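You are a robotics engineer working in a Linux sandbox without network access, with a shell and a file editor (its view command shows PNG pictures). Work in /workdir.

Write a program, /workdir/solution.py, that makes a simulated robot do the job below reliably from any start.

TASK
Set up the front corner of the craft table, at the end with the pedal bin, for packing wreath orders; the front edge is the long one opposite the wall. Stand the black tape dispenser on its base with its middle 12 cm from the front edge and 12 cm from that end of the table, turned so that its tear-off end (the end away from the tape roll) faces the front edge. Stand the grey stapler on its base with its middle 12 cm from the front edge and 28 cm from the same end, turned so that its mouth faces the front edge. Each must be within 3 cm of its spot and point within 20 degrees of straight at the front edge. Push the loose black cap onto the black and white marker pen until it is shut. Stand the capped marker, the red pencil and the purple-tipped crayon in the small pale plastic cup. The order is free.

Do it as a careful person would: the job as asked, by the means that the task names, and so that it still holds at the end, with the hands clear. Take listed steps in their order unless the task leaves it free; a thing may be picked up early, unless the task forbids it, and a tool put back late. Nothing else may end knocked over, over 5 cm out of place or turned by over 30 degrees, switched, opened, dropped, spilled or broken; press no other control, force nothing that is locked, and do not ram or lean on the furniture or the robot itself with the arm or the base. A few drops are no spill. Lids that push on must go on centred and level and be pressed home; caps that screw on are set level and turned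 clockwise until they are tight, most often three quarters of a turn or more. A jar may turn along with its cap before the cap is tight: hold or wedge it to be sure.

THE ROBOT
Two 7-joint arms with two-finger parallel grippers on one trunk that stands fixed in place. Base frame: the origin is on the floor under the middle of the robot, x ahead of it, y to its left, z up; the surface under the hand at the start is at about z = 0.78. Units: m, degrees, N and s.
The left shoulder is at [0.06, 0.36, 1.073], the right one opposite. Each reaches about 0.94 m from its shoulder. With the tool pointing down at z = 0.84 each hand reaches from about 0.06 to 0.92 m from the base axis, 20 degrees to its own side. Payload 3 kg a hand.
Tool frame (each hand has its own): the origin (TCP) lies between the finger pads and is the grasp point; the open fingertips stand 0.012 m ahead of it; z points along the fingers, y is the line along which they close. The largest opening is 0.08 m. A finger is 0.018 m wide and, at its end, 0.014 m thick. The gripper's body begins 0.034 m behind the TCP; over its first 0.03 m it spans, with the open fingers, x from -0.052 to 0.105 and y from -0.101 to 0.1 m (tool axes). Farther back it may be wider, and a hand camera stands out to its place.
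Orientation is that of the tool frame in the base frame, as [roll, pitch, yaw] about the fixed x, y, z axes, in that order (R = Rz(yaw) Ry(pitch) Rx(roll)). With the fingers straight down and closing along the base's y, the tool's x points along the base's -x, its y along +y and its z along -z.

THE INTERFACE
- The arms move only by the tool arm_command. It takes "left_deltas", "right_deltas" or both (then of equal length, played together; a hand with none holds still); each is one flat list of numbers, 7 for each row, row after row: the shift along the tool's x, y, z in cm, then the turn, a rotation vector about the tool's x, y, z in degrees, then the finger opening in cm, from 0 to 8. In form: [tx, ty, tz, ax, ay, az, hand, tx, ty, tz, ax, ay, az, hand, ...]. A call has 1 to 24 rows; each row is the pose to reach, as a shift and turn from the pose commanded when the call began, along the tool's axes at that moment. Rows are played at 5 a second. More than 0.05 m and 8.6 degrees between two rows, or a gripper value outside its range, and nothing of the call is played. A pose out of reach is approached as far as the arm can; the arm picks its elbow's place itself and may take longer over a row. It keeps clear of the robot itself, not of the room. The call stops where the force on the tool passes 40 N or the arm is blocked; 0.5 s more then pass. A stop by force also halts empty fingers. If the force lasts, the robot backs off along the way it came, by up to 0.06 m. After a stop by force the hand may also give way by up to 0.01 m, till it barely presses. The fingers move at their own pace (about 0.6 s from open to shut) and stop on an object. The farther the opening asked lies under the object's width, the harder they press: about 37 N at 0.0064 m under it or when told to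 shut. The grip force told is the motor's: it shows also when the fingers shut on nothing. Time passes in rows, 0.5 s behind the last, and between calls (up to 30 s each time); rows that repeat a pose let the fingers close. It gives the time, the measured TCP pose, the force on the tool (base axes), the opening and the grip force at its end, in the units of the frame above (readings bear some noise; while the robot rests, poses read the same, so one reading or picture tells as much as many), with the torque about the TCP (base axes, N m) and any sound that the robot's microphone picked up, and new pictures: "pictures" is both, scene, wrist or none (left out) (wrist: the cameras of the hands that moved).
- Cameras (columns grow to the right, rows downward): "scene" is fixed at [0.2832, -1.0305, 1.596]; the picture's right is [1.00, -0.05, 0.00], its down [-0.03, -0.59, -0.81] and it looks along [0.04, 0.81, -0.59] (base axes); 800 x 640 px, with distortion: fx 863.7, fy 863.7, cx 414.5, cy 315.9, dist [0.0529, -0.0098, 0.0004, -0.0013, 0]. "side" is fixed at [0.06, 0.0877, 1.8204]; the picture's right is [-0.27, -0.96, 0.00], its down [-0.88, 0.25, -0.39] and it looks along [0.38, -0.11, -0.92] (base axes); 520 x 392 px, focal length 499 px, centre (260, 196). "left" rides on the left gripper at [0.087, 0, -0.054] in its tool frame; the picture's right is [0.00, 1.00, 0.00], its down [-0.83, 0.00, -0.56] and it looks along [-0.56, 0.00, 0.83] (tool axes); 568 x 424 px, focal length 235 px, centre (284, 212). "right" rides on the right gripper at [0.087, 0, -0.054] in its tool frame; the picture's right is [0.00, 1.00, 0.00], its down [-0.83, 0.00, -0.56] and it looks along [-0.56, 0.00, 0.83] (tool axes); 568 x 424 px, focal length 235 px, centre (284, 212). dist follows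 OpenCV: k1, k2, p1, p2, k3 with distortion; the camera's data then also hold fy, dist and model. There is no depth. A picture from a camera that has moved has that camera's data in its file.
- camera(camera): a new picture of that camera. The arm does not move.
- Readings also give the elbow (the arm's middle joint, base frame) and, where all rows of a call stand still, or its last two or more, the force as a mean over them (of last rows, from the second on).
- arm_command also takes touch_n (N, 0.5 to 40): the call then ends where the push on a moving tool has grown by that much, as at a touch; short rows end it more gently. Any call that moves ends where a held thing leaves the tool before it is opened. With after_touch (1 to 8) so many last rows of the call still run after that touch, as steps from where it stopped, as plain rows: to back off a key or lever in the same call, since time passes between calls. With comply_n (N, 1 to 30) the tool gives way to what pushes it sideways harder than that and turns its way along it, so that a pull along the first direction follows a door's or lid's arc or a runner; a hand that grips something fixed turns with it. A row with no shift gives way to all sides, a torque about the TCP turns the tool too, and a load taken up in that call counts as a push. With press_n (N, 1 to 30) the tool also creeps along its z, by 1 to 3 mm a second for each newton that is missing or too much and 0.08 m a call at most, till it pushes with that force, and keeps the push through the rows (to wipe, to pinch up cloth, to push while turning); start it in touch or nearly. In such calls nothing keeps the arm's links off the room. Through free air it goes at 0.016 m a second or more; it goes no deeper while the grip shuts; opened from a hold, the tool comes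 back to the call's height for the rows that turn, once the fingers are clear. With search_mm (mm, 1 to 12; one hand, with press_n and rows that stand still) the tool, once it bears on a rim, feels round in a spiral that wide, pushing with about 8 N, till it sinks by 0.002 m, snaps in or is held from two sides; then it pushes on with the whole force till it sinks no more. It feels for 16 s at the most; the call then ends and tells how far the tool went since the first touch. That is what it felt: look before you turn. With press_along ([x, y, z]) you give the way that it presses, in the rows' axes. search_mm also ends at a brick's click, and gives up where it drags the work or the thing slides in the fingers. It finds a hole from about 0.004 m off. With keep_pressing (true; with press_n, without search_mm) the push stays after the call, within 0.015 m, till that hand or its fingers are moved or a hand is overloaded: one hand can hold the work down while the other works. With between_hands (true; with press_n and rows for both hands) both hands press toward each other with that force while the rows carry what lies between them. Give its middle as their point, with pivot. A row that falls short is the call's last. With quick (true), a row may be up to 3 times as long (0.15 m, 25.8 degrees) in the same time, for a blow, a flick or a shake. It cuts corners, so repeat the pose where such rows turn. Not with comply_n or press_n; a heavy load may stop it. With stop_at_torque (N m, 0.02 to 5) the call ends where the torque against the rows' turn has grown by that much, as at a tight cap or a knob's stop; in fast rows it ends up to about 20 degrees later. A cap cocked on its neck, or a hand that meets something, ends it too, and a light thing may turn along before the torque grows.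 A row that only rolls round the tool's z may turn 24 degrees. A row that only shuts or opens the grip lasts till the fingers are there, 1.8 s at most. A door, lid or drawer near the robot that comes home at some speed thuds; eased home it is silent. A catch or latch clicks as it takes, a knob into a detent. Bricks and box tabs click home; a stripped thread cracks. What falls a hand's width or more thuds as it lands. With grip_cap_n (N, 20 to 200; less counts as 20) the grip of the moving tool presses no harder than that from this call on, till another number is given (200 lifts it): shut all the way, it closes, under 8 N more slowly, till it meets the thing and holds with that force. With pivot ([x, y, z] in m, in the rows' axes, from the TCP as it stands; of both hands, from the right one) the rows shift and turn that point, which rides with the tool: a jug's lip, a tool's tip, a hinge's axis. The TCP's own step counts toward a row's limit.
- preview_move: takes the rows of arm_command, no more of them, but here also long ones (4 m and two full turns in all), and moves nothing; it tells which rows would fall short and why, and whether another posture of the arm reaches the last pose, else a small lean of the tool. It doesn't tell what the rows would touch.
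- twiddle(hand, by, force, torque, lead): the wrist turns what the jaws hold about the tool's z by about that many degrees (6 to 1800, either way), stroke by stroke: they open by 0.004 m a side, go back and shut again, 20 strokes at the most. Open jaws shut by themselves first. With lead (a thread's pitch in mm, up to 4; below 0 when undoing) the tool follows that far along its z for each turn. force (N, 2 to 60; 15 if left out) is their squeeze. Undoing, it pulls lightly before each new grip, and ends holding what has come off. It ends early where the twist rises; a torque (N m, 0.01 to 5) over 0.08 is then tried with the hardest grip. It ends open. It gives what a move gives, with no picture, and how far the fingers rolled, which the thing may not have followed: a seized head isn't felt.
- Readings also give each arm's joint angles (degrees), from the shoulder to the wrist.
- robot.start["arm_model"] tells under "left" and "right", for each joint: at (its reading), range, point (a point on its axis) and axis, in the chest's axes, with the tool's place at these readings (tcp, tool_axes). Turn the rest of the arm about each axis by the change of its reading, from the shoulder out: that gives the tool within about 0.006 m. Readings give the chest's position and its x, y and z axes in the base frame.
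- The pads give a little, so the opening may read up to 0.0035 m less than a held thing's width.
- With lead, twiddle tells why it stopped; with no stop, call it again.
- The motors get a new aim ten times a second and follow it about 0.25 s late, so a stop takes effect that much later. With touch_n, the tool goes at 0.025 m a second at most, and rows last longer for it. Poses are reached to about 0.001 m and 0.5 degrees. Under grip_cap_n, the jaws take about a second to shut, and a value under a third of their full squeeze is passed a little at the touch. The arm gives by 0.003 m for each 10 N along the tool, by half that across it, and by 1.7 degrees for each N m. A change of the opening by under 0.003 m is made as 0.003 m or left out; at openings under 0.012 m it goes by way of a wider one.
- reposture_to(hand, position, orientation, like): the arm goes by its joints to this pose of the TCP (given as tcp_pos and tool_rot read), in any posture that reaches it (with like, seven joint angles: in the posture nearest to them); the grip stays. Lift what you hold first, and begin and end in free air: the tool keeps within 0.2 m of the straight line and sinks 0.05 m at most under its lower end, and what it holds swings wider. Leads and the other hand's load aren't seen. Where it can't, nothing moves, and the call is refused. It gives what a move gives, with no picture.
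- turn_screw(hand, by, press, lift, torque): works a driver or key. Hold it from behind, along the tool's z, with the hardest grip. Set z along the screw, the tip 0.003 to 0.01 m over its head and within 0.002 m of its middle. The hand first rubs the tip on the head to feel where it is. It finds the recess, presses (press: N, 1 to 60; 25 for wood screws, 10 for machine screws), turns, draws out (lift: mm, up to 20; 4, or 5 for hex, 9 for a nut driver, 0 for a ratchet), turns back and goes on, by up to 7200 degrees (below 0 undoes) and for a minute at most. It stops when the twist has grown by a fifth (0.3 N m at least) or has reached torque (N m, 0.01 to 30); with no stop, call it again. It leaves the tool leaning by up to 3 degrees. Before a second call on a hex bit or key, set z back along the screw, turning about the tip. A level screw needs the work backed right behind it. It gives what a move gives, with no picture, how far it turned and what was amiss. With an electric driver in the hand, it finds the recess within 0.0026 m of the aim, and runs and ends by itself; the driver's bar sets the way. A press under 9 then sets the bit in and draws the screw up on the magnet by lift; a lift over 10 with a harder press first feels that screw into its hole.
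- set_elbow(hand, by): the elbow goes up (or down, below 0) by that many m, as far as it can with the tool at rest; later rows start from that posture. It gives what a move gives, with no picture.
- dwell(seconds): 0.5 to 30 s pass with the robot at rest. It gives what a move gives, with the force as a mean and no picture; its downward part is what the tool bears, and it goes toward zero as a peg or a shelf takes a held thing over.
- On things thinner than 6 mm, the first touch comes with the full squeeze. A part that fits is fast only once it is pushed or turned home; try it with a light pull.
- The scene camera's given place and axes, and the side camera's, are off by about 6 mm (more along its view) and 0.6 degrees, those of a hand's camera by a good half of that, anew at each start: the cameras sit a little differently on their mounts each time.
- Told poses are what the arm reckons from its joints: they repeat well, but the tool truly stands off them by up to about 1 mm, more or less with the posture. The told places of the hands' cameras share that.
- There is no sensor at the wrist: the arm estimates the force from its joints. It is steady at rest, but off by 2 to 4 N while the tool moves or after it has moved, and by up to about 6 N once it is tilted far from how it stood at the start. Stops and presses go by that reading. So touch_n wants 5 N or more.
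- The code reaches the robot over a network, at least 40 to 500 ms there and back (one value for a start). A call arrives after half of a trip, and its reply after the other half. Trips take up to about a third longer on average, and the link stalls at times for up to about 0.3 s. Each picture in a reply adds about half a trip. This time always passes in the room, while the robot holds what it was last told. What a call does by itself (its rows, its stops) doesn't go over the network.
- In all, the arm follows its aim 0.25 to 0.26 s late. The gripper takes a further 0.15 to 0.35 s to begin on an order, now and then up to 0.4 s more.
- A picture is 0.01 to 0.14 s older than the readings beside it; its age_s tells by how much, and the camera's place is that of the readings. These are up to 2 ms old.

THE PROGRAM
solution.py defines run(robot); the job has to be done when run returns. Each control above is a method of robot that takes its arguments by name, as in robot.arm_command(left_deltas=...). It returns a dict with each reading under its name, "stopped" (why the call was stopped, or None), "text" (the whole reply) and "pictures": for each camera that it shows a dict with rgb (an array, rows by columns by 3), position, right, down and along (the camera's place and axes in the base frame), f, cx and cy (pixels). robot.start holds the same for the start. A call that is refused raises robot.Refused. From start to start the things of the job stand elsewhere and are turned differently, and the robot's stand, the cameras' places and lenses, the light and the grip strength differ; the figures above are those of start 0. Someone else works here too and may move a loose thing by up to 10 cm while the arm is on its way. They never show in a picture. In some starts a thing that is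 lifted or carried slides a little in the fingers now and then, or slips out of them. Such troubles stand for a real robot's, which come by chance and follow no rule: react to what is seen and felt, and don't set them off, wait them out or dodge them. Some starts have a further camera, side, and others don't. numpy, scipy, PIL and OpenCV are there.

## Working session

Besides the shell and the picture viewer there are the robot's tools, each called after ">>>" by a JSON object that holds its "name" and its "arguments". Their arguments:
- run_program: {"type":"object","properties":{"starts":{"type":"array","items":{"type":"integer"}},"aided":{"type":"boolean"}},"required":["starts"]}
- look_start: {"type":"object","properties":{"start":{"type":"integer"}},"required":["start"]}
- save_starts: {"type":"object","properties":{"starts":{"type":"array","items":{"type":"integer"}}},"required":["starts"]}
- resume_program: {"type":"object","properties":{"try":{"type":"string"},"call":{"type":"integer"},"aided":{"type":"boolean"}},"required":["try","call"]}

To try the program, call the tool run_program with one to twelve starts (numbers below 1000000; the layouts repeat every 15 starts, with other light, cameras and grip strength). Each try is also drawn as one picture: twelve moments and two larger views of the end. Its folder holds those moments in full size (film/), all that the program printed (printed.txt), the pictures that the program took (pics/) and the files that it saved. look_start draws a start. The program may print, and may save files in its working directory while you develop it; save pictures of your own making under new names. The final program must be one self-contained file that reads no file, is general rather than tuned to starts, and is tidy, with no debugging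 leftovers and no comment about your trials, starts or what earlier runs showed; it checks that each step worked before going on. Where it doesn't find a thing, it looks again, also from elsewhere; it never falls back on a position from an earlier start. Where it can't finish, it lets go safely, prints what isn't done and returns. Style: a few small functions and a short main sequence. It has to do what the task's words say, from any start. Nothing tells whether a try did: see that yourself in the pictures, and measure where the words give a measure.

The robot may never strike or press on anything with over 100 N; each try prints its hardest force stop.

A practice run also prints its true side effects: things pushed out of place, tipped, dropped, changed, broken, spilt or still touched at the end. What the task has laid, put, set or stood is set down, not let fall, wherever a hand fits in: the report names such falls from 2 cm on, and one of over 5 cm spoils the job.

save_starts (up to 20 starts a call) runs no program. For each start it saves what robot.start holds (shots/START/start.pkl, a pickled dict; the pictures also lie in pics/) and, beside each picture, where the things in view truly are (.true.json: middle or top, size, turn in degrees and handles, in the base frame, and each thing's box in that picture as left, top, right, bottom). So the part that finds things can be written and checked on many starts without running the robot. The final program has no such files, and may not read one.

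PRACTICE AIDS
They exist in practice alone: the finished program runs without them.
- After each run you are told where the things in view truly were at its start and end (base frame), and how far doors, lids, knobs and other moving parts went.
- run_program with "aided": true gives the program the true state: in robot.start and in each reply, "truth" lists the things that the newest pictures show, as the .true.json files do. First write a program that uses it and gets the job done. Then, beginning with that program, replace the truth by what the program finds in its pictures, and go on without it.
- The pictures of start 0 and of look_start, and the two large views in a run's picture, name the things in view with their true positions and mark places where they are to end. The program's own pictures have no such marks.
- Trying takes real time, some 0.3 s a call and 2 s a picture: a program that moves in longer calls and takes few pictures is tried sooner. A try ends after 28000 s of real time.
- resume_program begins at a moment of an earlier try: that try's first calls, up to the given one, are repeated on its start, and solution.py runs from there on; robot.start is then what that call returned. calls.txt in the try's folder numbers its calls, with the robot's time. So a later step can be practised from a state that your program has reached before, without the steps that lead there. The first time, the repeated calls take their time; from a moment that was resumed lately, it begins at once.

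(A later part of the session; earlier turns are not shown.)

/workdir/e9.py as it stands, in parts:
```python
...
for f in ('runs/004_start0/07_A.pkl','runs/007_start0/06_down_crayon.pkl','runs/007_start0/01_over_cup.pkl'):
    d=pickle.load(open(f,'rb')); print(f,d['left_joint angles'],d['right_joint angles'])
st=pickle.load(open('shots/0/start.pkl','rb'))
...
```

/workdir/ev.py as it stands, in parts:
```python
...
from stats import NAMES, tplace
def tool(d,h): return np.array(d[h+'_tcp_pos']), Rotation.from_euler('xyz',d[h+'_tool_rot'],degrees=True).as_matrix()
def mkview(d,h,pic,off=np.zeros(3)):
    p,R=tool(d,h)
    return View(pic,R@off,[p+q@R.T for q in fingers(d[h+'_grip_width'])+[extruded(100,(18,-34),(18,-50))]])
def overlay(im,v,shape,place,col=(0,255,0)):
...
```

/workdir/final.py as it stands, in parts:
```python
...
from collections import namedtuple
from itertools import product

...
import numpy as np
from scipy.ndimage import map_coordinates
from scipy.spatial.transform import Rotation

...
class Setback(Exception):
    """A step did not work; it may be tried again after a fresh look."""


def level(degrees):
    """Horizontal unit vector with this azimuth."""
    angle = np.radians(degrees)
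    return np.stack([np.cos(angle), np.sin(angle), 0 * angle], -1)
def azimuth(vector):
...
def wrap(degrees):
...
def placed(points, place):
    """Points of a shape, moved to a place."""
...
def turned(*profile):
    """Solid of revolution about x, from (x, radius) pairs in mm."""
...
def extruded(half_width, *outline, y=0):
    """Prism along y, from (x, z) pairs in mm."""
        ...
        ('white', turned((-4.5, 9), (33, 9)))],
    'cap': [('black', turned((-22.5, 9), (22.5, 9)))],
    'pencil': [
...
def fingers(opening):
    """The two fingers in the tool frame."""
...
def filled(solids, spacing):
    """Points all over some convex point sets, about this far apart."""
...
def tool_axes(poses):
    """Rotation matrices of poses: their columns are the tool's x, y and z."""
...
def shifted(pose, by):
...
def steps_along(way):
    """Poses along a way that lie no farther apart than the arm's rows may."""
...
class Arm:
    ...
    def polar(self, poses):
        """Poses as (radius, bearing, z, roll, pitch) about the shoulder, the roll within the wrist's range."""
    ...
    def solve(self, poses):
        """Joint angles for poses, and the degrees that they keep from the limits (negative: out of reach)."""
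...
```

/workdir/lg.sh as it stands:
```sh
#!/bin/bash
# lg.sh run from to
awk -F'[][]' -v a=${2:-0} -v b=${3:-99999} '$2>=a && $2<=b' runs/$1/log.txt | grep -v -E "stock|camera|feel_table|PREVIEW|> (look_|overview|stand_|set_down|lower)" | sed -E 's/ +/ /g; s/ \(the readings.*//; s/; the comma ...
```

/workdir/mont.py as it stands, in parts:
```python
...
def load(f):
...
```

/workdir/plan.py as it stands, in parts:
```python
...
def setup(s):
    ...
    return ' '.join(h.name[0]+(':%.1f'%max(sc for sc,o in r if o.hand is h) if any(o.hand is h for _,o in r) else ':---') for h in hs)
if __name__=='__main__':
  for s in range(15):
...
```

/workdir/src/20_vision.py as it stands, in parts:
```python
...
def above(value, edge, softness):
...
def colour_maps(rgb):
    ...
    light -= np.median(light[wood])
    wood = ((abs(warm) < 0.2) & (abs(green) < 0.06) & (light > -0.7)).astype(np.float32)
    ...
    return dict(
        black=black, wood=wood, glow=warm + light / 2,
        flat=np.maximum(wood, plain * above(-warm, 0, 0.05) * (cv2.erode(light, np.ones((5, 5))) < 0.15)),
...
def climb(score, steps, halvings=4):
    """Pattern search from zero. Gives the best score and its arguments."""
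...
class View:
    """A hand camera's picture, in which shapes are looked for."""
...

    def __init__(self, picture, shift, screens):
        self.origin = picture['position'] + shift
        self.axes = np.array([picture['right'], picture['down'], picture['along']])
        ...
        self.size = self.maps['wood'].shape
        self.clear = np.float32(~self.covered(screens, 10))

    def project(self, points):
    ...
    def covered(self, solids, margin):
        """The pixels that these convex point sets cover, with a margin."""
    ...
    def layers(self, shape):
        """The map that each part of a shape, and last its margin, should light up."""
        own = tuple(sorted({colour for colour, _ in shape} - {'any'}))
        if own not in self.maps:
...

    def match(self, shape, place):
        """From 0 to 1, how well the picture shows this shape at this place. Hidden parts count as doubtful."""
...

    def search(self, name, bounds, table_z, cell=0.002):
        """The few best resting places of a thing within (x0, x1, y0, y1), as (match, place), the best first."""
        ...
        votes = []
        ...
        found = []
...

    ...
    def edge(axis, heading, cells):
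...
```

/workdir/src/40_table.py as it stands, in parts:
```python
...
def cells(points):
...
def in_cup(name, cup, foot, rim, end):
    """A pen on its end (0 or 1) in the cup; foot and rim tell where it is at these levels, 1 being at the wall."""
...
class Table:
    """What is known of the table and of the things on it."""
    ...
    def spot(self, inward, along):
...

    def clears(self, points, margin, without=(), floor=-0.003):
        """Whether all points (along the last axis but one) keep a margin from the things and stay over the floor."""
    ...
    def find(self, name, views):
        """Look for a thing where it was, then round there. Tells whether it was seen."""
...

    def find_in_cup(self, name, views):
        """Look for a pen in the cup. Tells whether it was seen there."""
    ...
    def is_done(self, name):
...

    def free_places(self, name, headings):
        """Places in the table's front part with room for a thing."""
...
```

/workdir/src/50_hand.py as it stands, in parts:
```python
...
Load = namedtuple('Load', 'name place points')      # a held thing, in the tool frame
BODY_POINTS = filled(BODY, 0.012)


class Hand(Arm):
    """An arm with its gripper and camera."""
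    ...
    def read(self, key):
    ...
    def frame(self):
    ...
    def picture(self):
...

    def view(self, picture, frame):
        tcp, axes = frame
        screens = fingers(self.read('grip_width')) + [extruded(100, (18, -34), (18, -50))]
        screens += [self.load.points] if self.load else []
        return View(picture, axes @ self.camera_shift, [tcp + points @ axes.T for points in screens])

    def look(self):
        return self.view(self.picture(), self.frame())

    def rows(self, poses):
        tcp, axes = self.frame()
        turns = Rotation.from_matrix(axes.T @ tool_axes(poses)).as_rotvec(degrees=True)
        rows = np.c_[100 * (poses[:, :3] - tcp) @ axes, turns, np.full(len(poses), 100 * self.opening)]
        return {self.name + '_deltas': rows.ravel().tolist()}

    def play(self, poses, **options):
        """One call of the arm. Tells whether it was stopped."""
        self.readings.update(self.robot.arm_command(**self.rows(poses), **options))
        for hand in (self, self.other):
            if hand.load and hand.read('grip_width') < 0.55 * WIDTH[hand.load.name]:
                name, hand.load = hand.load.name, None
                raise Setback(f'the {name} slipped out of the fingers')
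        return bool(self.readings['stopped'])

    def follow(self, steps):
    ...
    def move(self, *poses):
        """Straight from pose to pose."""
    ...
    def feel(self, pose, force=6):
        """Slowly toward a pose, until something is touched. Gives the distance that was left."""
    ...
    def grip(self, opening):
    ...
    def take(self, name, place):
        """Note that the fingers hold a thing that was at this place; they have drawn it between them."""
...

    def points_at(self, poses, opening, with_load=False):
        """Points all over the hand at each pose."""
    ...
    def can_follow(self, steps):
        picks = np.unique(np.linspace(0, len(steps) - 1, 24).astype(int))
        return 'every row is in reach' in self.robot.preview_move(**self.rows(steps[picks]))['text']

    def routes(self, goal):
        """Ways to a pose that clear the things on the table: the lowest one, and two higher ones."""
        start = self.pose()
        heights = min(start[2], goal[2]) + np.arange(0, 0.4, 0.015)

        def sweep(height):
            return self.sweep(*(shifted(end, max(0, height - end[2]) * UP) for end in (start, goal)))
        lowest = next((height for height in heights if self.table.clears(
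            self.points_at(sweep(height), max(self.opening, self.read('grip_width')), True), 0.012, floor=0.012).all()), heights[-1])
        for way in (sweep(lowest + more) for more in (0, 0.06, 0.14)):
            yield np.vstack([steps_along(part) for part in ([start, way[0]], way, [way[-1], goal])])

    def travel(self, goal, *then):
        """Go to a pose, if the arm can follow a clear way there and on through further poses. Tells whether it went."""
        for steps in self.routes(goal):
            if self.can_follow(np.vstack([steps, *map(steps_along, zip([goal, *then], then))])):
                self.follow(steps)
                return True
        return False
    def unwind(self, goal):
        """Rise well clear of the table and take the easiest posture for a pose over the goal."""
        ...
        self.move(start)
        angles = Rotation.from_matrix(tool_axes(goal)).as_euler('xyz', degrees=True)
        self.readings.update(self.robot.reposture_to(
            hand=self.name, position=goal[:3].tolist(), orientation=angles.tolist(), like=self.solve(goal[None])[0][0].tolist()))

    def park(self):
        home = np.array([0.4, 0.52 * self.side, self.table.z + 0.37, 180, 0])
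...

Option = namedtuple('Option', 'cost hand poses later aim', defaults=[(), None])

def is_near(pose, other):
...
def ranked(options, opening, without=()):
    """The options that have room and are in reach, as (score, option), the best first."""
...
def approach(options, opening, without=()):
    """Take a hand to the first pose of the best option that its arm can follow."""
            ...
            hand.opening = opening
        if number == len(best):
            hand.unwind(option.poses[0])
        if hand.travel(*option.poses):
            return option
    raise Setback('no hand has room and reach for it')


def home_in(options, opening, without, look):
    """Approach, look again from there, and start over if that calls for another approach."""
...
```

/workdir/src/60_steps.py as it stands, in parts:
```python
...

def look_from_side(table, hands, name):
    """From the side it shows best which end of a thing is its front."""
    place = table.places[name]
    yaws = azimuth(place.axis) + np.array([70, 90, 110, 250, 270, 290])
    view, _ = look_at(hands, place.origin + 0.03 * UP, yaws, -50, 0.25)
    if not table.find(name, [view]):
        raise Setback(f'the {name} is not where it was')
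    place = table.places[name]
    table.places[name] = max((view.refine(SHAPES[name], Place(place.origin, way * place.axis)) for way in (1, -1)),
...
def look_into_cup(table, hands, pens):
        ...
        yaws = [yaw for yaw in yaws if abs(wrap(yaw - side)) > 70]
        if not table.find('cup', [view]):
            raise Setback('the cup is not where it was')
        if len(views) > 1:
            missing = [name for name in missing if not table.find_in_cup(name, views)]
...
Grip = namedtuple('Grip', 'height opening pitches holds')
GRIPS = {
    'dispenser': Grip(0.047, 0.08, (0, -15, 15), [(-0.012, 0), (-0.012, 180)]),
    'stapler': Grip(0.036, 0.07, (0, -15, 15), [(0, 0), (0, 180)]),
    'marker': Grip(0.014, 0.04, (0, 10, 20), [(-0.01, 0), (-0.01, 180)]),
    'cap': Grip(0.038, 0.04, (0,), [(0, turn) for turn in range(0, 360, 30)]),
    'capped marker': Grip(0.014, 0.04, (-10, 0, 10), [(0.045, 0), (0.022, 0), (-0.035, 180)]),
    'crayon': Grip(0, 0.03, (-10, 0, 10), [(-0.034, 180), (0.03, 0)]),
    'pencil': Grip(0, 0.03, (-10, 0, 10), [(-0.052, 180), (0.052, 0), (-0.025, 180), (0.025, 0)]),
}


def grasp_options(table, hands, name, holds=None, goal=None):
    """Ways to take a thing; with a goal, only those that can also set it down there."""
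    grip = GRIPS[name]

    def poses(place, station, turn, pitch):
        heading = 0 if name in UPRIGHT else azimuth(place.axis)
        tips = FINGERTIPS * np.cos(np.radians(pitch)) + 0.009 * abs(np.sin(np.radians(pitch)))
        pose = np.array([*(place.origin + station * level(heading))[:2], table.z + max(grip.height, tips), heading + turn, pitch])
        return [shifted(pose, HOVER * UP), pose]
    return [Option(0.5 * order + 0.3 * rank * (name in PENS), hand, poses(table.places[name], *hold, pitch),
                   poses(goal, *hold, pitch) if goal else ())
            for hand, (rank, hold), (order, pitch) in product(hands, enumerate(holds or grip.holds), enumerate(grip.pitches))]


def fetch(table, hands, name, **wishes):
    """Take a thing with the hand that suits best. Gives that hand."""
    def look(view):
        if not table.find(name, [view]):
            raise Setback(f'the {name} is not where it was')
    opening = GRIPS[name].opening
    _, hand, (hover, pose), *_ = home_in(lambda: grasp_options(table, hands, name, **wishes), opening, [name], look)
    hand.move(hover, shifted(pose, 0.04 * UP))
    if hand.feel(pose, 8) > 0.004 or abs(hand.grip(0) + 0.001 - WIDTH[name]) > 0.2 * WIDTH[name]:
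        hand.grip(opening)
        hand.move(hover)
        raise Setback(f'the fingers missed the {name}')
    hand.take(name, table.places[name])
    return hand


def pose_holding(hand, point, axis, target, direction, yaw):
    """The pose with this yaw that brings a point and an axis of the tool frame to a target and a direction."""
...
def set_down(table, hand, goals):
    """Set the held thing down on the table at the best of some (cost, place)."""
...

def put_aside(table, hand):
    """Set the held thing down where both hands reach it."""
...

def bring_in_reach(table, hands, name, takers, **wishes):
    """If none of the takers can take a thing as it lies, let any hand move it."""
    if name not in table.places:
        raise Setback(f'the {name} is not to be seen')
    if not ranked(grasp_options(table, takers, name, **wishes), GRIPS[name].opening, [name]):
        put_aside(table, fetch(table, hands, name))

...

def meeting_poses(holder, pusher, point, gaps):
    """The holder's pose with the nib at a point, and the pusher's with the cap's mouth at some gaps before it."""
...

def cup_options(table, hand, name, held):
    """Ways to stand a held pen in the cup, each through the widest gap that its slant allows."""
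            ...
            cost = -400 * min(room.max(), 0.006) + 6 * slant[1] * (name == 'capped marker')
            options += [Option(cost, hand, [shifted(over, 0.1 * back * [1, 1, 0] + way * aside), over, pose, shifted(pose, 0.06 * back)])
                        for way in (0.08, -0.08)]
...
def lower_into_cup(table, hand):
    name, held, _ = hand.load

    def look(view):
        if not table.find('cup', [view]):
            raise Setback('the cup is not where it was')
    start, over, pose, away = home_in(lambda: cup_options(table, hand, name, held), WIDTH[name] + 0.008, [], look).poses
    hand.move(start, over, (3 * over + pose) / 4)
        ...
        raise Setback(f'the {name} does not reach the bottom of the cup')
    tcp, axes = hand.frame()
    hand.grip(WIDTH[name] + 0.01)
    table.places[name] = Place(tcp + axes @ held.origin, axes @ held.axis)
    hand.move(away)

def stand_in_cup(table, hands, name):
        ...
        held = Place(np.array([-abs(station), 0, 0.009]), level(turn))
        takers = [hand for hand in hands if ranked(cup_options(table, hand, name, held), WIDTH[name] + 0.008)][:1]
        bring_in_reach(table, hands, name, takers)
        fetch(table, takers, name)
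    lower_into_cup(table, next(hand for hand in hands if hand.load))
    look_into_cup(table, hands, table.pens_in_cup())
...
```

View /workdir/v/a.png

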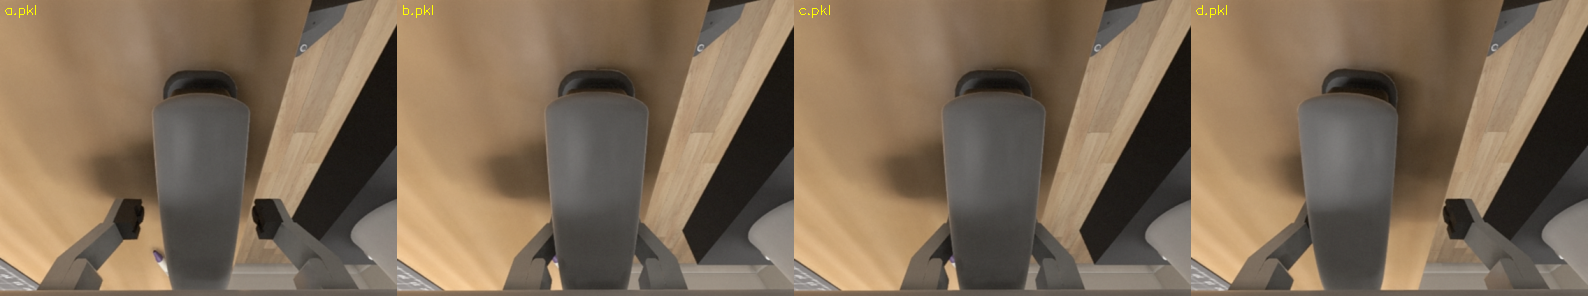

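```bash
cd /workdir
./lg.sh 011_start1 195 330 | grep -E "cup|SETBACK|approach" | head -30; python3 show.py 3 1.0 $(ls runs/011_start1/*lower_into_cup.pkl | tail -3) runs/011_start0/{028,029,030}*.pkl
```

```text
[199] find cup True 0.68 err mm [0.0, 1.8, -0.3] az 0 tilt 0 true 17.0 0
[202] find cup True 0.74 err mm [0.0, -0.4, -0.3] az 0 tilt 0 true 17.0 0
[202] in cup capped marker True [0.67, 0.73] err mm [1.2, -1.0, -3.2] az -90 tilt 26 true -180.0 29
[202] in cup crayon True [0.55, 0.69] err mm [0.7, 0.4, -0.6] az -133 tilt 22 true -137.0 106
[204] approach left [ 0.264 0.169 0.874 103.926 10. ] j [ 164 52 -101 167 58 58 -70]
[218] approach left [ 0.615 0.229 0.977 240. 85.101] j [ 32 57 -55 89 90 140 33]
[219] find cup False 0.48 err mm [0.0, -0.4, -0.3] az 0 tilt 0 true 17.0 0
[219] SETBACK the cup is not where it was
[222] approach left [ 0.487 0.074 0.812 180. 10.101] j [103 70 -76 122 77 78 -13]
[253] find cup True 0.72 err mm [-0.7, 2.8, -0.3] az 0 tilt 0 true 17.0 0
[256] find cup True 0.6 err mm [-2.7, 3.5, -0.3] az 0 tilt 0 true 17.0 0
[256] in cup capped marker True [0.61, 0.57] err mm [-2.9, 3.0, -3.3] az -93 tilt 26 true -180.0 29
[256] in cup crayon True [0.43, 0.57] err mm [2.9, -21.8, -0.7] az -60 tilt 22 true -137.0 106
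[260] approach left [ 0.487 0.073 0.872 180. 0. ] j [ -6 18 38 134 -20 34 48]
[267] approach left [ 0.551 0.212 0.979 285. 89.9 ] j [-56 22 52 139 90 71 26]
[268] find cup False 0.43 err mm [1.8, -1.0, -0.3] az 0 tilt 0 true 17.0 0
[268] SETBACK the cup is not where it was
[271] approach left [ 0.487 0.074 0.81 180. -0.1 ] j [ 0 26 31 133 -29 27 54]
[300] find cup True 0.72 err mm [-0.7, 2.4, -0.3] az 0 tilt 0 true 17.0 0
[303] find cup True 0.59 err mm [-3.0, 3.7, -0.3] az 0 tilt 0 true 17.0 0
[303] in cup capped marker True [0.61, 0.56] err mm [-2.7, 3.1, -3.2] az -93 tilt 26 true -180.0 29
[303] in cup crayon True [0.42, 0.58] err mm [2.7, -21.6, -0.7] az -60 tilt 22 true -137.0 106
[307] approach left [ 0.486 0.073 0.872 180. 0. ] j [-13 19 45 134 -24 35 51]
[314] approach left [ 0.552 0.216 0.978 285. 90. ] j [-72 33 68 140 82 60 27]
[315] find cup False 0.43 err mm [3.0, 2.8, -0.3] az 0 tilt 0 true 17.0 0
[315] SETBACK the cup is not where it was
[318] approach left [ 0.487 0.074 0.811 180. 0. ] j [ -6 28 36 132 -35 29 58]
```

View /workdir/v/a.png

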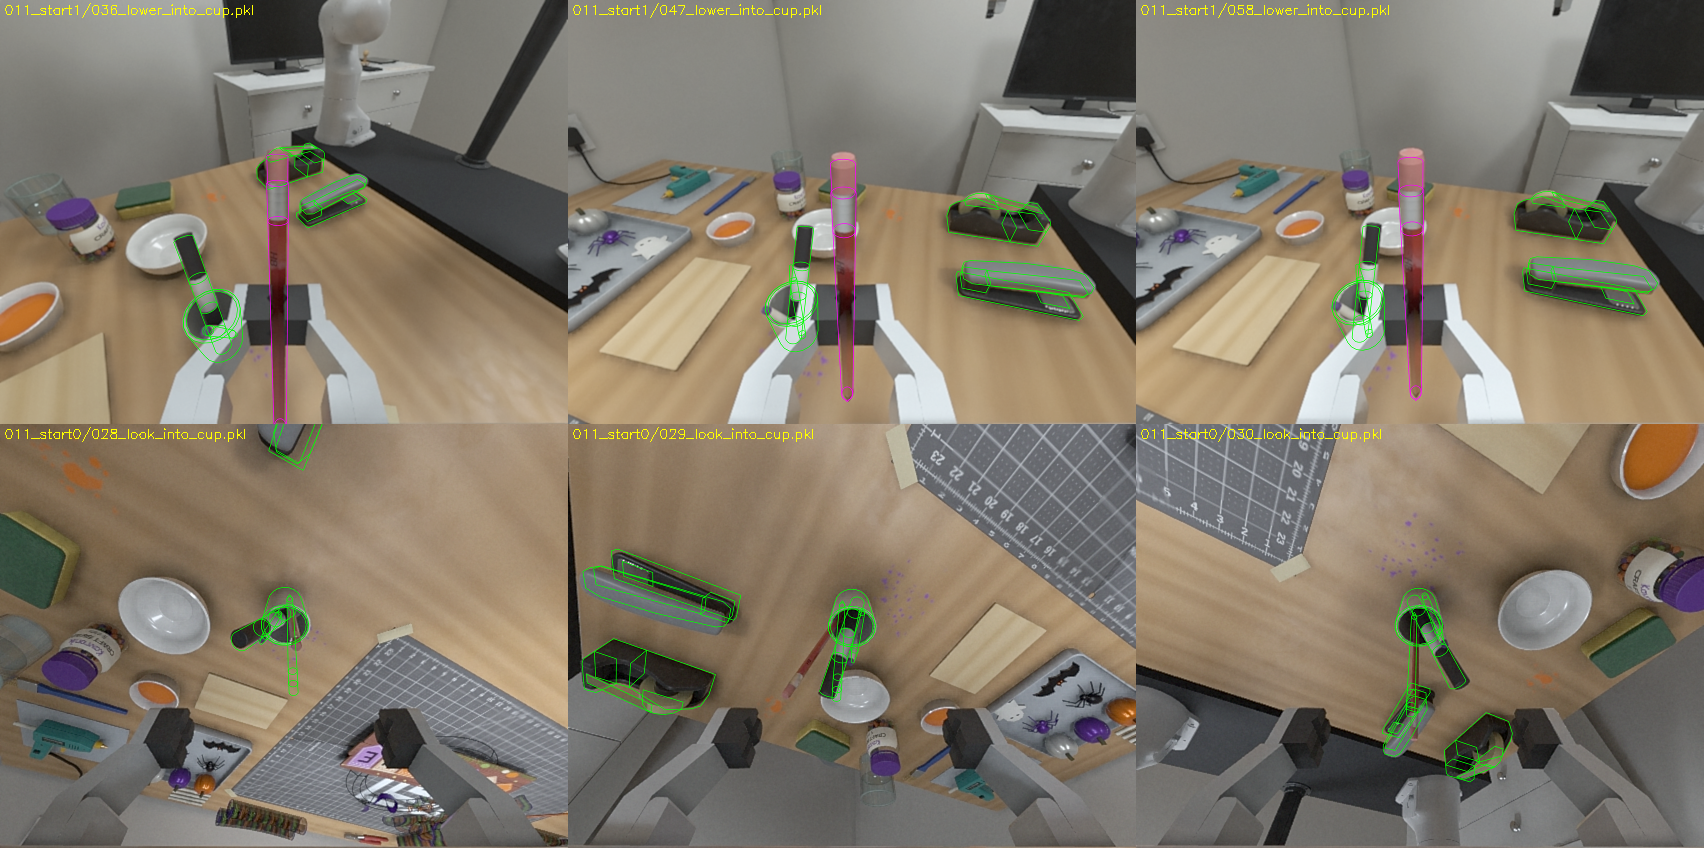

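```bash
cd /workdir; cat > sub.py <<'E'
def sub(f,a,b):
    f=f if '/' in f or f.startswith('dev') else [p for p in __import__('glob').glob('/workdir/src/*.py') if f in p][0]
    s=open(f).read(); assert s.count(a)==1,(f,a,s.count(a)); open(f,'w').write(s.replace(a,b))
def between(f,a,b,new):
    """replace from start of a up to (not including) b"""
    f=[p for p in __import__('glob').glob('/workdir/src/*.py') if f in p][0]
    s=open(f).read(); assert s.count(a)==1,(f,a,s.count(a)); i=s.index(a); j=s.index(b,i+1) if b else len(s); open(f,'w').write(s[:i]+new+s[j:])
E
python3 - <<'E'
from sub import *
sub('shapes',"""    'cap': [('black', turned((-22.5, 9), (22.5, 9)))],""","""    'cap': [('black', turned((-22.5, 9), (22.5, 9))), ('gloss', turned((-22.5, 9)))],""")
sub('vision',"""        black=black, wood=wood,""","""        black=black, gloss=np.maximum(black, above(-warm, 0.3, 0.05) * plain), wood=wood,""")
sub('vision',"""        own = tuple(sorted({colour for colour, _ in shape} - {'any'}))""","""        own = tuple(sorted({colour for colour, _ in shape} - {'any', 'gloss'}))""")
sub('vision',"""    def __init__(self, picture, shift, screens):
        self.origin""","""    def __init__(self, picture, shift):
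        self.origin""")
sub('vision',"""        self.clear = np.float32(~self.covered(screens, 10))
""","""        self.clear = np.ones(self.size, np.float32)

    def screen(self, solids):
        \"\"\"Leave out of account what these convex point sets hide.\"\"\"
        self.clear[self.covered(solids, 10)] = 0
""")
between('table','    def clears(self','    def search(self','''    def lift(self, points, margin, without=(), floor=-0.003):
        """How far each set of points must rise to keep a margin from the things and to stay over the floor."""
        heights = self.clutter.copy()
        for name in set(self.places) - set(without):
            cloud = placed(CLOUDS[name], self.places[name])
            np.maximum.at(heights, cells(cloud), cloud[:, 2] - self.z)
        size = 2 * round(margin / CELL) + 1
        heights = cv2.dilate(heights, cv2.getStructuringElement(cv2.MORPH_ELLIPSE, (size, size)))[cells(points)]
        return (self.z + np.where(heights > 0, heights + margin, floor) - points[..., 2]).max(-1)

    def clears(self, points, margin, without=()):
        return self.lift(points, margin, without) < 0

    def off_edges(self, points):
        """How far points lie inside the front edge and the bin's end."""
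        return ((points[..., :3] - self.corner.origin) @ np.transpose([self.corner.axis, np.cross(UP, self.corner.axis)])).min(-1)

''')
between('hand','    def view(self, picture','    def rows(self','''    def view(self, picture, frame):
        """A view in which the hand hides no thing by mistake. It also shows how a held pen or cap sits by now."""
        tcp, axes = frame
        view = View(picture, axes @ self.camera_shift)
        view.screen([tcp + PALM @ axes.T])
        if self.load and self.load.name not in SPOTS:
            self.check_load(view)
        screens = fingers(self.read('grip_width')) + ([self.load.points] if self.load else [])
        view.screen([tcp + points @ axes.T for points in screens])
        return view

    def look(self):
        return self.view(self.picture(), self.frame())

    def check_load(self, view):
        (name, held, _), (tcp, axes) = self.load, self.frame()

        def slid(by):
            turn = Rotation.from_rotvec([0, by[2], 0])
            return Place(tcp + axes @ (turn.apply(held.origin) + [by[0], 0, by[1]]), axes @ turn.apply(held.axis))
        _, by = climb(lambda by: view.match(SHAPES[name], slid(by)), [0.004, 0.002, 0.06])
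        self.take(name, slid(by))

''')
sub('hand',"BODY_POINTS = filled(BODY, 0.012)\n","BODY_POINTS = filled(BODY, 0.012)\nPALM = extruded(100, (18, -34), (18, -50))           # the edge of the body that the camera sees\n")
between('hand','    def routes(self','    def travel(self','''    def routes(self, goal):
        """Ways to a pose that clear the things on the table. What is held goes the lowest way, and not over an edge."""
        start = self.pose()
        ways = [self.sweep(start, goal)]
        if self.load:
            aside = np.outer(np.sin(np.linspace(0, np.pi, len(ways[0]))), np.cross(UP, level(azimuth(goal - start))))
            ways += [np.c_[np.linspace(start, goal, len(aside))[:, :3] + bulge * aside, ways[0][:, 3:]]
                     for bulge in (0, 0.06, -0.06, 0.12, -0.12)]
        costs = []
        for way in ways:
            lifts = self.table.lift(self.points_at(way, max(self.opening, self.read('grip_width')), True), 0.012, floor=0.012)
            way[:, 2] += maximum_filter1d(lifts, 9).clip(0)
            costs.append(way[:, 2].mean() + 0.1 * np.linalg.norm(np.diff(way[:, :2], axis=0), axis=1).sum()
                         + (self.load is not None and 3 * (0.1 - self.table.off_edges(way)).clip(0).mean()))
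        for way in [ways[k] for k in np.argsort(costs)[:3]] + [shifted(ways[0], more * UP) for more in (0.06, 0.14)]:
            yield np.vstack([steps_along(part) for part in ([start, way[0]], way, [way[-1], goal])])

''')
between('hand','    def park(self','Option = namedtuple','''    def is_far_from(self, goal):
        """Whether the way to a pose is long, or begins with the elbow askew."""
        change = abs(self.polar(goal) - self.polar(self.pose()))
        return (change > [0.25, 45, 1, 60, 60]).any() or abs(self.read('joint angles')[2]) > 45

    def park(self):
        home = np.array([0.4, 0.52 * self.side, self.table.z + 0.37, 180, 0])
        if not is_near(self.pose(), home):
            self.unwind(home)


''')
sub('hand',"""        if number == len(best):
""","""        if number == len(best) or not hand.load and hand.is_far_from(option.poses[0]):
""")
sub('head',"import map_coordinates","import map_coordinates, maximum_filter1d")
sub('steps',"Grip(0.036, 0.07, (0, -15, 15), [(0, 0), (0, 180)])","Grip(0.046, 0.07, (0, -15, 15), [(-0.005, 0), (-0.005, 180)])")
sub('steps',"""            options += [Option(cost, hand, [shifted(over, 0.1 * back * [1, 1, 0] + way * aside), over,""","""            options += [Option(cost, hand, [over * [1, 1, 1, 1, 0.7] + [*(0.1 * back * [1, 1, 0] + way * aside), 0, 0], over,""")
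sub('steps',"""    name, held, _ = hand.load

    def look""","""    name = hand.load.name

    def look""")
sub('steps',"cup_options(table, hand, name, held), WIDTH[name] + 0.008, [], look)","cup_options(table, hand, *hand.load[:2]), WIDTH[name] + 0.008, [], look)")
sub('steps',"""    tcp, axes = hand.frame()
    hand.grip(WIDTH[name] + 0.01)
    table.places[name] = Place(tcp + axes @ held.origin, axes @ held.axis)
""","""    table.places[name] = hand.load_place()
    hand.grip(WIDTH[name] + 0.01)
""")
sub('hand',"""    def points_at(self""","""    def load_place(self):
        tcp, axes = self.frame()
        return Place(tcp + axes @ self.load.place.origin, axes @ self.load.place.axis)

    def points_at(self""")
between('steps','def meeting_poses','def cup_options','''def meeting_pose(hand, point, gap=0):
    """The pose that holds the marker's nib at a point, slanting up to the right, or the cap's mouth a gap before it."""
    name, held, _ = hand.load
    way = (level(270) + UP) / np.sqrt(2)
    return pose_holding(hand, held.origin + ENDS[name][1] * held.axis, held.axis, point + gap * way, hand.side * way, 270)


def push_cap_on(holder, pusher, point):
    """One try from where both hands stand ready. Tells whether the cap snapped on."""
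    for hand in (holder, pusher):
        hand.look()
    holder.move(meeting_pose(holder, point))
    far, near, home = (meeting_pose(pusher, point, gap) for gap in (0.04, 0.008, -0.031))
    pusher.move(far, near)
    pusher.feel(home)
    if 'snap' not in pusher.readings['text']:
        pusher.play(np.array([pusher.pose()] * 10), press_n=26, search_mm=5, press_along=pusher.load.place.axis.tolist())
    if 'snap' in pusher.readings['text']:
        return True
    pusher.move(near, far)
    return False


def shut_marker(table, hands):
    """The left hand holds the marker and the right one pushes the cap on; it then carries both."""
    holder, pusher = hands
    nib_to_camera = GRIPS['marker'].holds[:1]
    bring_in_reach(table, hands, 'cap', [pusher])
    bring_in_reach(table, hands, 'marker', [holder], holds=nib_to_camera)
    fetch(table, [holder], 'marker', holds=nib_to_camera)
    points = [np.array([table.spot(inward, 0)[0], y, table.z + height])
              for inward, y, height in product((0.15, 0.2, 0.25), (0, 0.06, -0.06), (0.14, 0.17, 0.2, 0.28))]
    poses = [meeting_pose(holder, point) for point in points]
    point = approach([Option(10 * pose[2], holder, [shifted(pose, [0, 0.14, 0]), pose], aim=point)
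                      for pose, point in zip(poses, points)], 0.04).aim
    fetch(table, [pusher], 'cap')
    approach([Option(0, pusher, [meeting_pose(pusher, point, gap) for gap in (0.04, -0.031)])], 0.04)
    holder.move(meeting_pose(holder, point))
    if not any(push_cap_on(holder, pusher, point) for _ in range(3)):
        raise Setback('the cap does not snap on')
    table.shut, cap = True, pusher.load_place()
    holder.grip(0.04)
    pusher.take('capped marker', Place(cap.origin + 0.053 * cap.axis, -cap.axis))
    holder.move(shifted(holder.pose(), -0.06 * holder.frame()[1][:, 2]))


''')
E
sed -i "s/    return View(pic,R@off,\[p+q@R.T for q in fingers(d\[h+'_grip_width'\])+\[extruded(100,(18,-34),(18,-50))\]\])/    v=View(pic,R@off); v.screen([p+q@R.T for q in fingers(d[h+'_grip_width'])+[PALM]]); return v/" ev.py; grep -n "View(" ev.py
cat > mock.py <<'E'
# kinematic mock: python3 mock.py first last seed spread [order]
import sys
from plan import *
class Refused(Exception): pass
class Mock:
    Refused=Refused
    def __init__(s,t,hs): s.t,s.hs,s.rd=t,{h.name:h for h in hs},hs[0].readings; s.high={}; s.n=0
    def poses(s,h,rows):
        tcp,ax=h.frame(); r=np.reshape(rows,(-1,7)); P=tcp+r[:,:3]/100@ax.T; R=ax@Rotation.from_rotvec(r[:,3:6],degrees=True).as_matrix()
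        return np.array([[*p,azimuth(a[:,1])+90,np.degrees(np.arctan2(a[2,0],-a[2,2]))] for p,a in zip(P,R)]),r[-1,6]/100
    def put(s,h,pose):
        s.rd[h.name+'_tcp_pos']=pose[:3]; s.rd[h.name+'_tool_rot']=Rotation.from_matrix(tool_axes(pose)).as_euler('xyz',degrees=True); s.rd[h.name+'_joint angles']=np.zeros(7)
    def preview_move(s,**k):
        (key,rows),=k.items(); h=s.hs[key.split('_')[0]]
        return dict(text='every row is in reach' if h.solve(s.poses(h,rows)[0])[1].min()>-1 else 'no')
    def arm_command(s,**k):
        key=[a for a in k if a.endswith('deltas')][0]; h=s.hs[key.split('_')[0]]; P,o=s.poses(h,k[key]); s.put(h,P[-1])
        if h.load: s.high[h.load.name]=max(s.high.get(h.load.name,0),round(float((P[:,2]+(h.load.points@tool_axes(P)[:,2].T).min(0)).max()-.78),2))
        if o: s.rd[h.name+'_grip_width']=o
        elif not h.load: s.rd[h.name+'_grip_width']=WIDTH[min(s.t.places,key=lambda n:np.linalg.norm(placed(CLOUDS[n],s.t.places[n])-P[-1,:3],axis=1).min())]
        return dict(stopped=None,text='snap')
    def reposture_to(s,hand,position,orientation,like):
        s.rd[hand+'_tcp_pos']=position; s.rd[hand+'_tool_rot']=orientation; s.rd[hand+'_joint angles']=np.zeros(7)
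        if s.hs[hand].load: s.high['unwound']=s.hs[hand].load.name
        return {}
import ev
G=ev.__dict__
Hand.look=lambda s:None; Table.find=lambda s,n,v:True
G['look_from_side']=lambda t,hs,n: G['look_at'](hs,t.places[n].origin+.03*UP,azimuth(t.places[n].axis)+np.array([70,90,110,250,270,290]),-50,.25)
def fic(t,n,v):
    cup=t.places['cup']; p=t.places[n]; end=int(p.axis[2]<0); up=p.axis*(-1)**end; d=(p.origin-cup.origin+up*.1)[:2]; d/=np.linalg.norm(d)
    if n=='capped marker': t.places[n]=in_cup(n,cup,-d,d,end)
    return True
Table.find_in_cup=fic
def trial(s,seed,spread,order):
    t,hs=setup(s); rb=Mock(t,hs); rng=np.random.default_rng(seed*100+s); moved=''
    for h in hs: h.robot=rb
    if spread:
        for n in rng.choice(list(t.places),2,replace=False):
            for _ in range(50):
                p=t.places[n]; q=Place(p.origin+level(rng.uniform(0,360))*rng.uniform(.03,spread),Rotation.from_rotvec(UP*rng.normal(0,.4)).apply(p.axis))
                if t.clears(placed(CLOUDS[n],q),.012,[n]) and t.off_edges(placed(CLOUDS[n],q)).min()>0: t.places[n]=q; moved+=n+' '; break
    out=[]; todo=list(order); fails=0
    while todo and fails<5:
        n=todo.pop(0)
        try: G['JOBS'][n](t,hs,n)
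        except Setback as e:
            out.append(f'{n}: {e} @'+'/'.join(f.name for f in traceback.extract_tb(e.__traceback__)[2:4])); todo.insert(1,n); fails+=1
            for h in hs:
                if h.load:
                    try: G['put_aside'](t,h)
                    except Setback: out.append('STUCK'); fails=9
        if not todo: todo=[n for n in order if not t.is_done(n)]
    print(s,moved,'OK' if not todo else 'FAIL',' '.join(f'{k[:4]} {v}' for k,v in rb.high.items()),rb.aside if hasattr(rb,'aside') else '',list(dict.fromkeys(out)),flush=True)
    return t,hs
import traceback
_pa=G['put_aside']
def pa(t,h,*a): h.robot.aside=getattr(h.robot,'aside',[])+[h.load.name]; _pa(t,h,*a)
G['put_aside']=pa
if __name__=='__main__':
    a=sys.argv; order=list(JOBS)
    if len(a)>5: order=[order[int(k)] for k in a[5]]
    for s in range(int(a[1]),int(a[2])+1): trial(s,int(a[3]),float(a[4]),order)
E
export OMP_NUM_THREADS=1; (time python3 mock.py 0 14 0 0 01234 > m1.txt 2>&1 &  python3 mock.py 0 14 0 0 10234 > m2.txt 2>&1; wait); cat m1.txt m2.txt
```

```text
8:    v=View(pic,R@off); v.screen([p+q@R.T for q in fingers(d[h+'_grip_width'])+[PALM]]); return v
0  OK disp 0.02 mark 0.05 cap 0.16 capp 0.09 stap 0.02 cray 0.09 penc 0.1  []
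1  OK disp 0.02 mark 0.05 cap 0.16 capp 0.09 stap 0.02 cray 0.09 penc 0.11  []
2  OK disp 0.02 mark 0.05 cap 0.16 capp 0.09 stap 0.02 cray 0.09 penc 0.1  []
3  OK disp 0.02 mark 0.05 cap 0.16 capp 0.09 stap 0.02 cray 0.09 penc 0.1  []
<string>:62: UserWarning: Gimbal lock detected. Setting third angle to zero since it is not possible to uniquely determine all angles.
<string>:91: UserWarning: Gimbal lock detected. Setting third angle to zero since it is not possible to uniquely determine all angles.
4  FAIL disp 0.02 mark 0.05 cap 0.16 capp 0.09 stap 0.02 cray 0.09  ['pencil: no hand has room and reach for it @fetch/home_in']
5  OK disp 0.02 mark 0.05 cap 0.16 capp 0.09 stap 0.02 cray 0.09 penc 0.09 ['crayon'] ['crayon: no hand has room and reach for it @lower_into_cup/home_in']
6  OK disp 0.02 mark 0.05 cap 0.16 capp 0.09 stap 0.02 cray 0.09 penc 0.11  []
7  OK disp 0.02 mark 0.05 cap 0.16 capp 0.09 stap 0.02 cray 0.09 penc 0.09  []
8  OK disp 0.02 mark 0.05 cap 0.16 capp 0.09 stap 0.02 cray 0.09 penc 0.11 ['crayon'] ['crayon: no hand has room and reach for it @lower_into_cup/home_in']
9  OK disp 0.02 mark 0.05 cap 0.16 capp 0.09 stap 0.02 cray 0.09 penc 0.1  []
10  FAIL disp 0.02 stap 0.02 cray 0.09 penc 0.1  ['capped marker: no hand has room and reach for it @shut_marker/fetch', 'capped marker: no hand has room and reach for it @shut_marker/bring_in_reach']
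11  OK disp 0.02 mark 0.05 cap 0.16 capp 0.09 stap 0.02 cray 0.09 penc 0.1  []
12  OK disp 0.02 mark 0.05 cap 0.16 capp 0.09 stap 0.02 cray 0.09 penc 0.09 ['marker'] []
13  OK disp 0.02 mark 0.06 cap 0.16 capp 0.09 stap 0.02 cray 0.09 penc 0.1  []
14  OK disp 0.02 mark 0.05 cap 0.16 capp 0.09 stap 0.02 cray 0.09 penc 0.11  []
0  OK mark 0.07 cap 0.16 capp 0.09 disp 0.02 stap 0.02 cray 0.09 penc 0.1  []
1  OK mark 0.06 cap 0.16 capp 0.09 disp 0.02 stap 0.02 cray 0.09 penc 0.11  []
2  OK mark 0.07 cap 0.16 capp 0.09 disp 0.02 stap 0.02 cray 0.09 penc 0.1  []
3  OK mark 0.07 cap 0.16 capp 0.09 disp 0.02 stap 0.02 cray 0.09 penc 0.1  []
<string>:62: UserWarning: Gimbal lock detected. Setting third angle to zero since it is not possible to uniquely determine all angles.
<string>:91: UserWarning: Gimbal lock detected. Setting third angle to zero since it is not possible to uniquely determine all angles.
4  FAIL mark 0.06 cap 0.16 capp 0.09 disp 0.02 stap 0.02 cray 0.09  ['pencil: no hand has room and reach for it @fetch/home_in']
5  OK mark 0.06 cap 0.16 capp 0.09 disp 0.02 stap 0.02 cray 0.09 penc 0.09 ['crayon'] ['crayon: no hand has room and reach for it @lower_into_cup/home_in']
6  OK mark 0.05 cap 0.16 capp 0.09 disp 0.02 stap 0.02 cray 0.09 penc 0.11  []
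7  OK mark 0.08 cap 0.19 capp 0.09 disp 0.02 stap 0.02 cray 0.09 penc 0.09  []
8  OK mark 0.08 cap 0.16 capp 0.09 disp 0.02 stap 0.02 cray 0.09 penc 0.11 ['crayon'] ['crayon: no hand has room and reach for it @lower_into_cup/home_in']
9  OK mark 0.05 cap 0.16 capp 0.09 disp 0.02 stap 0.02 cray 0.09 penc 0.1  []
10  FAIL disp 0.02 stap 0.02 cray 0.09 penc 0.1  ['capped marker: no hand has room and reach for it @shut_marker/fetch', 'capped marker: no hand has room and reach for it @shut_marker/bring_in_reach']
11  OK mark 0.05 cap 0.16 capp 0.09 disp 0.02 stap 0.02 cray 0.09 penc 0.1  []
12  OK mark 0.08 cap 0.16 capp 0.09 disp 0.02 stap 0.02 cray 0.09 penc 0.09 ['marker'] []
13  OK mark 0.08 cap 0.19 capp 0.09 disp 0.02 stap 0.02 cray 0.09 penc 0.1  []
14  OK mark 0.05 cap 0.16 capp 0.09 disp 0.02 stap 0.02 cray 0.09 penc 0.11  []
real	1m52.042s
user	1m49.809s
sys	0m0.783s
```

```bash
cd /workdir
python3 - <<'E'
from sub import *
sub('head','''    """A step did not work; it may be tried again after a fresh look."""
''','''    """A step did not work; it may be tried again after a fresh look."""


class NoRoom(Setback):
    """No hand has room and reach for a step."""
''')
sub('hand',"raise Setback('no hand has room and reach for it')","raise NoRoom('no hand has room and reach for it')")
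sub('hand',"""        angles = Rotation.from_matrix(tool_axes(goal)).as_euler('xyz', degrees=True)
        self.readings.update(self.robot.reposture_to(
            hand=self.name, position=goal[:3].tolist(), orientation=angles.tolist(), like=self.solve(goal[None])[0][0].tolist()))
""","""        x, y, z, yaw, pitch = goal.tolist()
        self.readings.update(self.robot.reposture_to(
            hand=self.name, position=[x, y, z], orientation=[180, -pitch, wrap(yaw)], like=self.solve(goal[None])[0][0].tolist()))
""")
between('steps',"GRIPS = {","def pose_holding",'''GRIPS = {
    'dispenser': Grip(0.047, 0.08, (0, -15, 15), [(-0.012, 0), (-0.012, 180)]),
    'stapler': Grip(0.046, 0.07, (0, -15, 15), [(-0.005, 0), (-0.005, 180)]),
    'marker': Grip(0.014, 0.04, (0, 10, 20), [(-0.01, 0), (-0.025, 0), (-0.04, 0)]),
    'cap': Grip(0.038, 0.04, (0,), [(0, turn) for turn in range(0, 360, 30)]),
    'capped marker': Grip(0.014, 0.04, (-10, 0), [(0.045, 0), (0.022, 0), (-0.035, 180)]),
    'crayon': Grip(0, 0.03, (-10,), [(-0.034, 180), (0.03, 0)]),
    'pencil': Grip(0, 0.03, (-10, 0), [(-0.052, 180), (0.052, 0), (-0.025, 180), (0.025, 0)]),
}


def any_grip(name):
    """The grips that will do just to move a thing."""
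    grip = GRIPS[name]
    return grip._replace(pitches=(0, 10, -10, 20), holds=list(product({0} | {at for at, _ in grip.holds}, (0, 180))) + grip.holds)


def grasp_options(table, hands, name, grip, goal=None):
    """Ways to take a thing; with a goal, only those that can also set it down there."""
    def poses(place, station, turn, pitch):
        heading = 0 if name in UPRIGHT else azimuth(place.axis)
        tips = FINGERTIPS * np.cos(np.radians(pitch)) + 0.009 * abs(np.sin(np.radians(pitch)))
        pose = np.array([*(place.origin + station * level(heading))[:2], table.z + max(grip.height, tips), heading + turn, pitch])
        return [shifted(pose, HOVER * UP), pose]
    return [Option(0.5 * order + 0.3 * rank * (name not in UPRIGHT), hand, poses(table.places[name], *hold, pitch),
                   poses(goal, *hold, pitch) if goal else ())
            for hand, (rank, hold), (order, pitch) in product(hands, enumerate(grip.holds), enumerate(grip.pitches))]


def fetch(table, hands, name, grip, goal=None):
    """Take a thing with the hand that suits best. Gives that hand."""
    option = home_in(table, name, lambda: grasp_options(table, hands, name, grip, goal), grip.opening, [name])
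    hand, (hover, pose) = option.hand, option.poses
    hand.move(hover, shifted(pose, 0.04 * UP))
    if hand.feel(pose, 8) > 0.004 or abs(hand.grip(0) + 0.001 - WIDTH[name]) > 0.2 * WIDTH[name]:
        hand.grip(grip.opening)
        hand.move(hover)
        raise Setback(f'the fingers missed the {name}')
    hand.take(name, table.places[name])
    return hand


''')
between('steps',"def bring_in_reach","def meeting_pose",'''def move_away(table, hands, names):
    """Put aside the first of these things that a hand can take."""
    for name in names:
        if name in GRIPS and not (name in PENS and table.is_done(name)):
            with suppress(NoRoom):
                return put_aside(table, fetch(table, hands, name, any_grip(name)))
    raise NoRoom('what is in the way cannot be moved')


def obtain(table, hands, name, takers, goal=None):
    """Take a thing for its job with one of the takers; if need be, first move it or what is in the way."""
    if name not in table.places:
        raise Setback(f'the {name} is not to be seen')
    with suppress(NoRoom):
        return fetch(table, takers, name, GRIPS[name], goal)
    if any(hand.load for hand in hands):
        raise NoRoom(f'no free hand can take the {name}')
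    options = grasp_options(table, hands, name, any_grip(name))
    move_away(table, hands, [other for other in (name, *table.places) if ranked(options, GRIPS[name].opening, [name, other])])
    return fetch(table, takers, name, GRIPS[name], goal)


# ---------------------------------------------------------------- the jobs

def stand_on_spot(table, hands, name):
    goal = table.goal(name)
    for other in table.things_at(name, goal):
        move_away(table, hands, [other])
    look_from_side(table, hands, name)
    set_down(table, obtain(table, hands, name, hands, goal), [(0, goal)])
    look_from_side(table, hands, name)
    if not table.is_done(name):
        raise Setback(f'the {name} is off its spot')


''')
sub('steps',"""    nib_to_camera = GRIPS['marker'].holds[:1]
    bring_in_reach(table, hands, 'cap', [pusher])
    bring_in_reach(table, hands, 'marker', [holder], holds=nib_to_camera)
    fetch(table, [holder], 'marker', holds=nib_to_camera)
""","""    if 'cap' not in table.places or not ranked(grasp_options(table, [pusher], 'cap', GRIPS['cap']), 0.04, ['cap']):
        put_aside(table, obtain(table, hands, 'cap', hands))
    obtain(table, hands, 'marker', [holder])
""")
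sub('steps',"fetch(table, [pusher], 'cap')","obtain(table, hands, 'cap', [pusher])")
sub('steps',"""        takers = [hand for hand in hands if ranked(cup_options(table, hand, name, held), WIDTH[name] + 0.008)][:1]
        bring_in_reach(table, hands, name, takers)
        fetch(table, takers, name)
""","""        obtain(table, hands, name, [hand for hand in hands if ranked(cup_options(table, hand, name, held), WIDTH[name] + 0.008)])
""")
sub('steps',"""    def look(view):
        if not table.find('cup', [view]):
            raise Setback('the cup is not where it was')
    start, over, pose, away = home_in(lambda: cup_options(table, hand, *hand.load[:2]), WIDTH[name] + 0.008, [], look).poses
""","""    start, over, pose, away = home_in(table, 'cup', lambda: cup_options(table, hand, *hand.load[:2]), WIDTH[name] + 0.008).poses
""")
sub('steps',"""    name = hand.load.name

    start""","""    name = hand.load.name
    start""")
between('hand',"def home_in(",None,'''def home_in(table, name, options, opening, without=()):
    """Approach a thing, look again from there, and start over if that calls for another approach."""
    for _ in range(4):
        hand = approach(options(), opening, without).hand
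        table.confirm(name, hand.look())
        best = ranked([option for option in options() if option.hand is hand and is_near(option.poses[0], hand.pose())], opening, without)
        if best:
            return best[0][1]
    raise Setback(f'the {name} does not stay in its place')
''')
sub('table',"    def find_in_cup(","""    def confirm(self, name, view):
        if not self.find(name, [view]):
            raise Setback(f'the {name} is not where it was')

    def find_in_cup(""")
sub('steps',"""    place = table.places[name]
    yaws = azimuth""","""    if name not in table.places:
        raise Setback(f'the {name} is not to be seen')
    place = table.places[name]
    yaws = azimuth""")
sub('steps',"""    if not table.find(name, [view]):
        raise Setback(f'the {name} is not where it was')
""","""    table.confirm(name, view)
""")
sub('steps',"""        if not table.find('cup', [view]):
            raise Setback('the cup is not where it was')
""","""        table.confirm('cup', view)
""")
sub('table',"    def free_places(","""    def things_at(self, name, place):
        \"\"\"The other things that a thing would touch at this place.\"\"\"
        tree = KDTree(placed(CLOUDS[name], place))
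        return [other for other, at in self.places.items() if other != name and tree.query(placed(CLOUDS[other], at))[0].min() < 0.008]

    def free_places(""")
sub('head',"from scipy.spatial.transform","from scipy.spatial import KDTree\nfrom scipy.spatial.transform")
sub('head',"from itertools","from contextlib import suppress\nfrom itertools")
E
sed -i "s/Rotation.from_matrix(tool_axes(pose)).as_euler('xyz',degrees=True)/[180,-pose[4],pose[3]]/" mock.py
export OMP_NUM_THREADS=1; (python3 mock.py 0 7 0 0 > m1.txt 2>&1 &  python3 mock.py 8 14 0 0  > m2.txt 2>&1; wait); cat m1.txt m2.txt
```

```text
0  OK disp 0.02 mark 0.05 cap 0.16 capp 0.09 stap 0.02 cray 0.09 penc 0.1  []
1  OK disp 0.02 mark 0.05 cap 0.16 capp 0.09 stap 0.02 cray 0.09 penc 0.1  []
2  OK disp 0.02 mark 0.05 cap 0.16 capp 0.09 stap 0.02 cray 0.09 penc 0.1  []
3  OK disp 0.02 mark 0.05 cap 0.16 capp 0.09 stap 0.02 cray 0.09 penc 0.1  []
4  OK disp 0.03 mark 0.05 cap 0.16 capp 0.09 stap 0.02 cray 0.09 penc 0.09  []
5  OK disp 0.02 mark 0.05 cap 0.16 capp 0.09 stap 0.02 cray 0.09 penc 0.09  []
6  OK disp 0.02 mark 0.05 cap 0.16 capp 0.09 stap 0.02 cray 0.09 penc 0.09  []
7  OK disp 0.02 mark 0.05 cap 0.16 capp 0.09 stap 0.02 cray 0.09 penc 0.09  []
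8  OK disp 0.02 mark 0.05 cap 0.16 capp 0.09 stap 0.02 cray 0.09 penc 0.1  []
9  OK disp 0.02 mark 0.05 cap 0.16 capp 0.09 stap 0.02 cray 0.09 penc 0.1  []
10  OK disp 0.02 mark 0.05 cap 0.16 capp 0.09 stap 0.02 cray 0.09 penc 0.1  []
11  OK disp 0.02 mark 0.05 cap 0.16 capp 0.09 stap 0.02 cray 0.09 penc 0.1  []
12  OK disp 0.02 mark 0.05 cap 0.16 capp 0.09 stap 0.02 cray 0.09 penc 0.09 ['marker'] []
13  OK disp 0.02 mark 0.06 cap 0.16 capp 0.09 stap 0.02 cray 0.09 penc 0.09  []
14  OK disp 0.02 mark 0.05 cap 0.16 capp 0.09 stap 0.02 cray 0.09 penc 0.09  []
```

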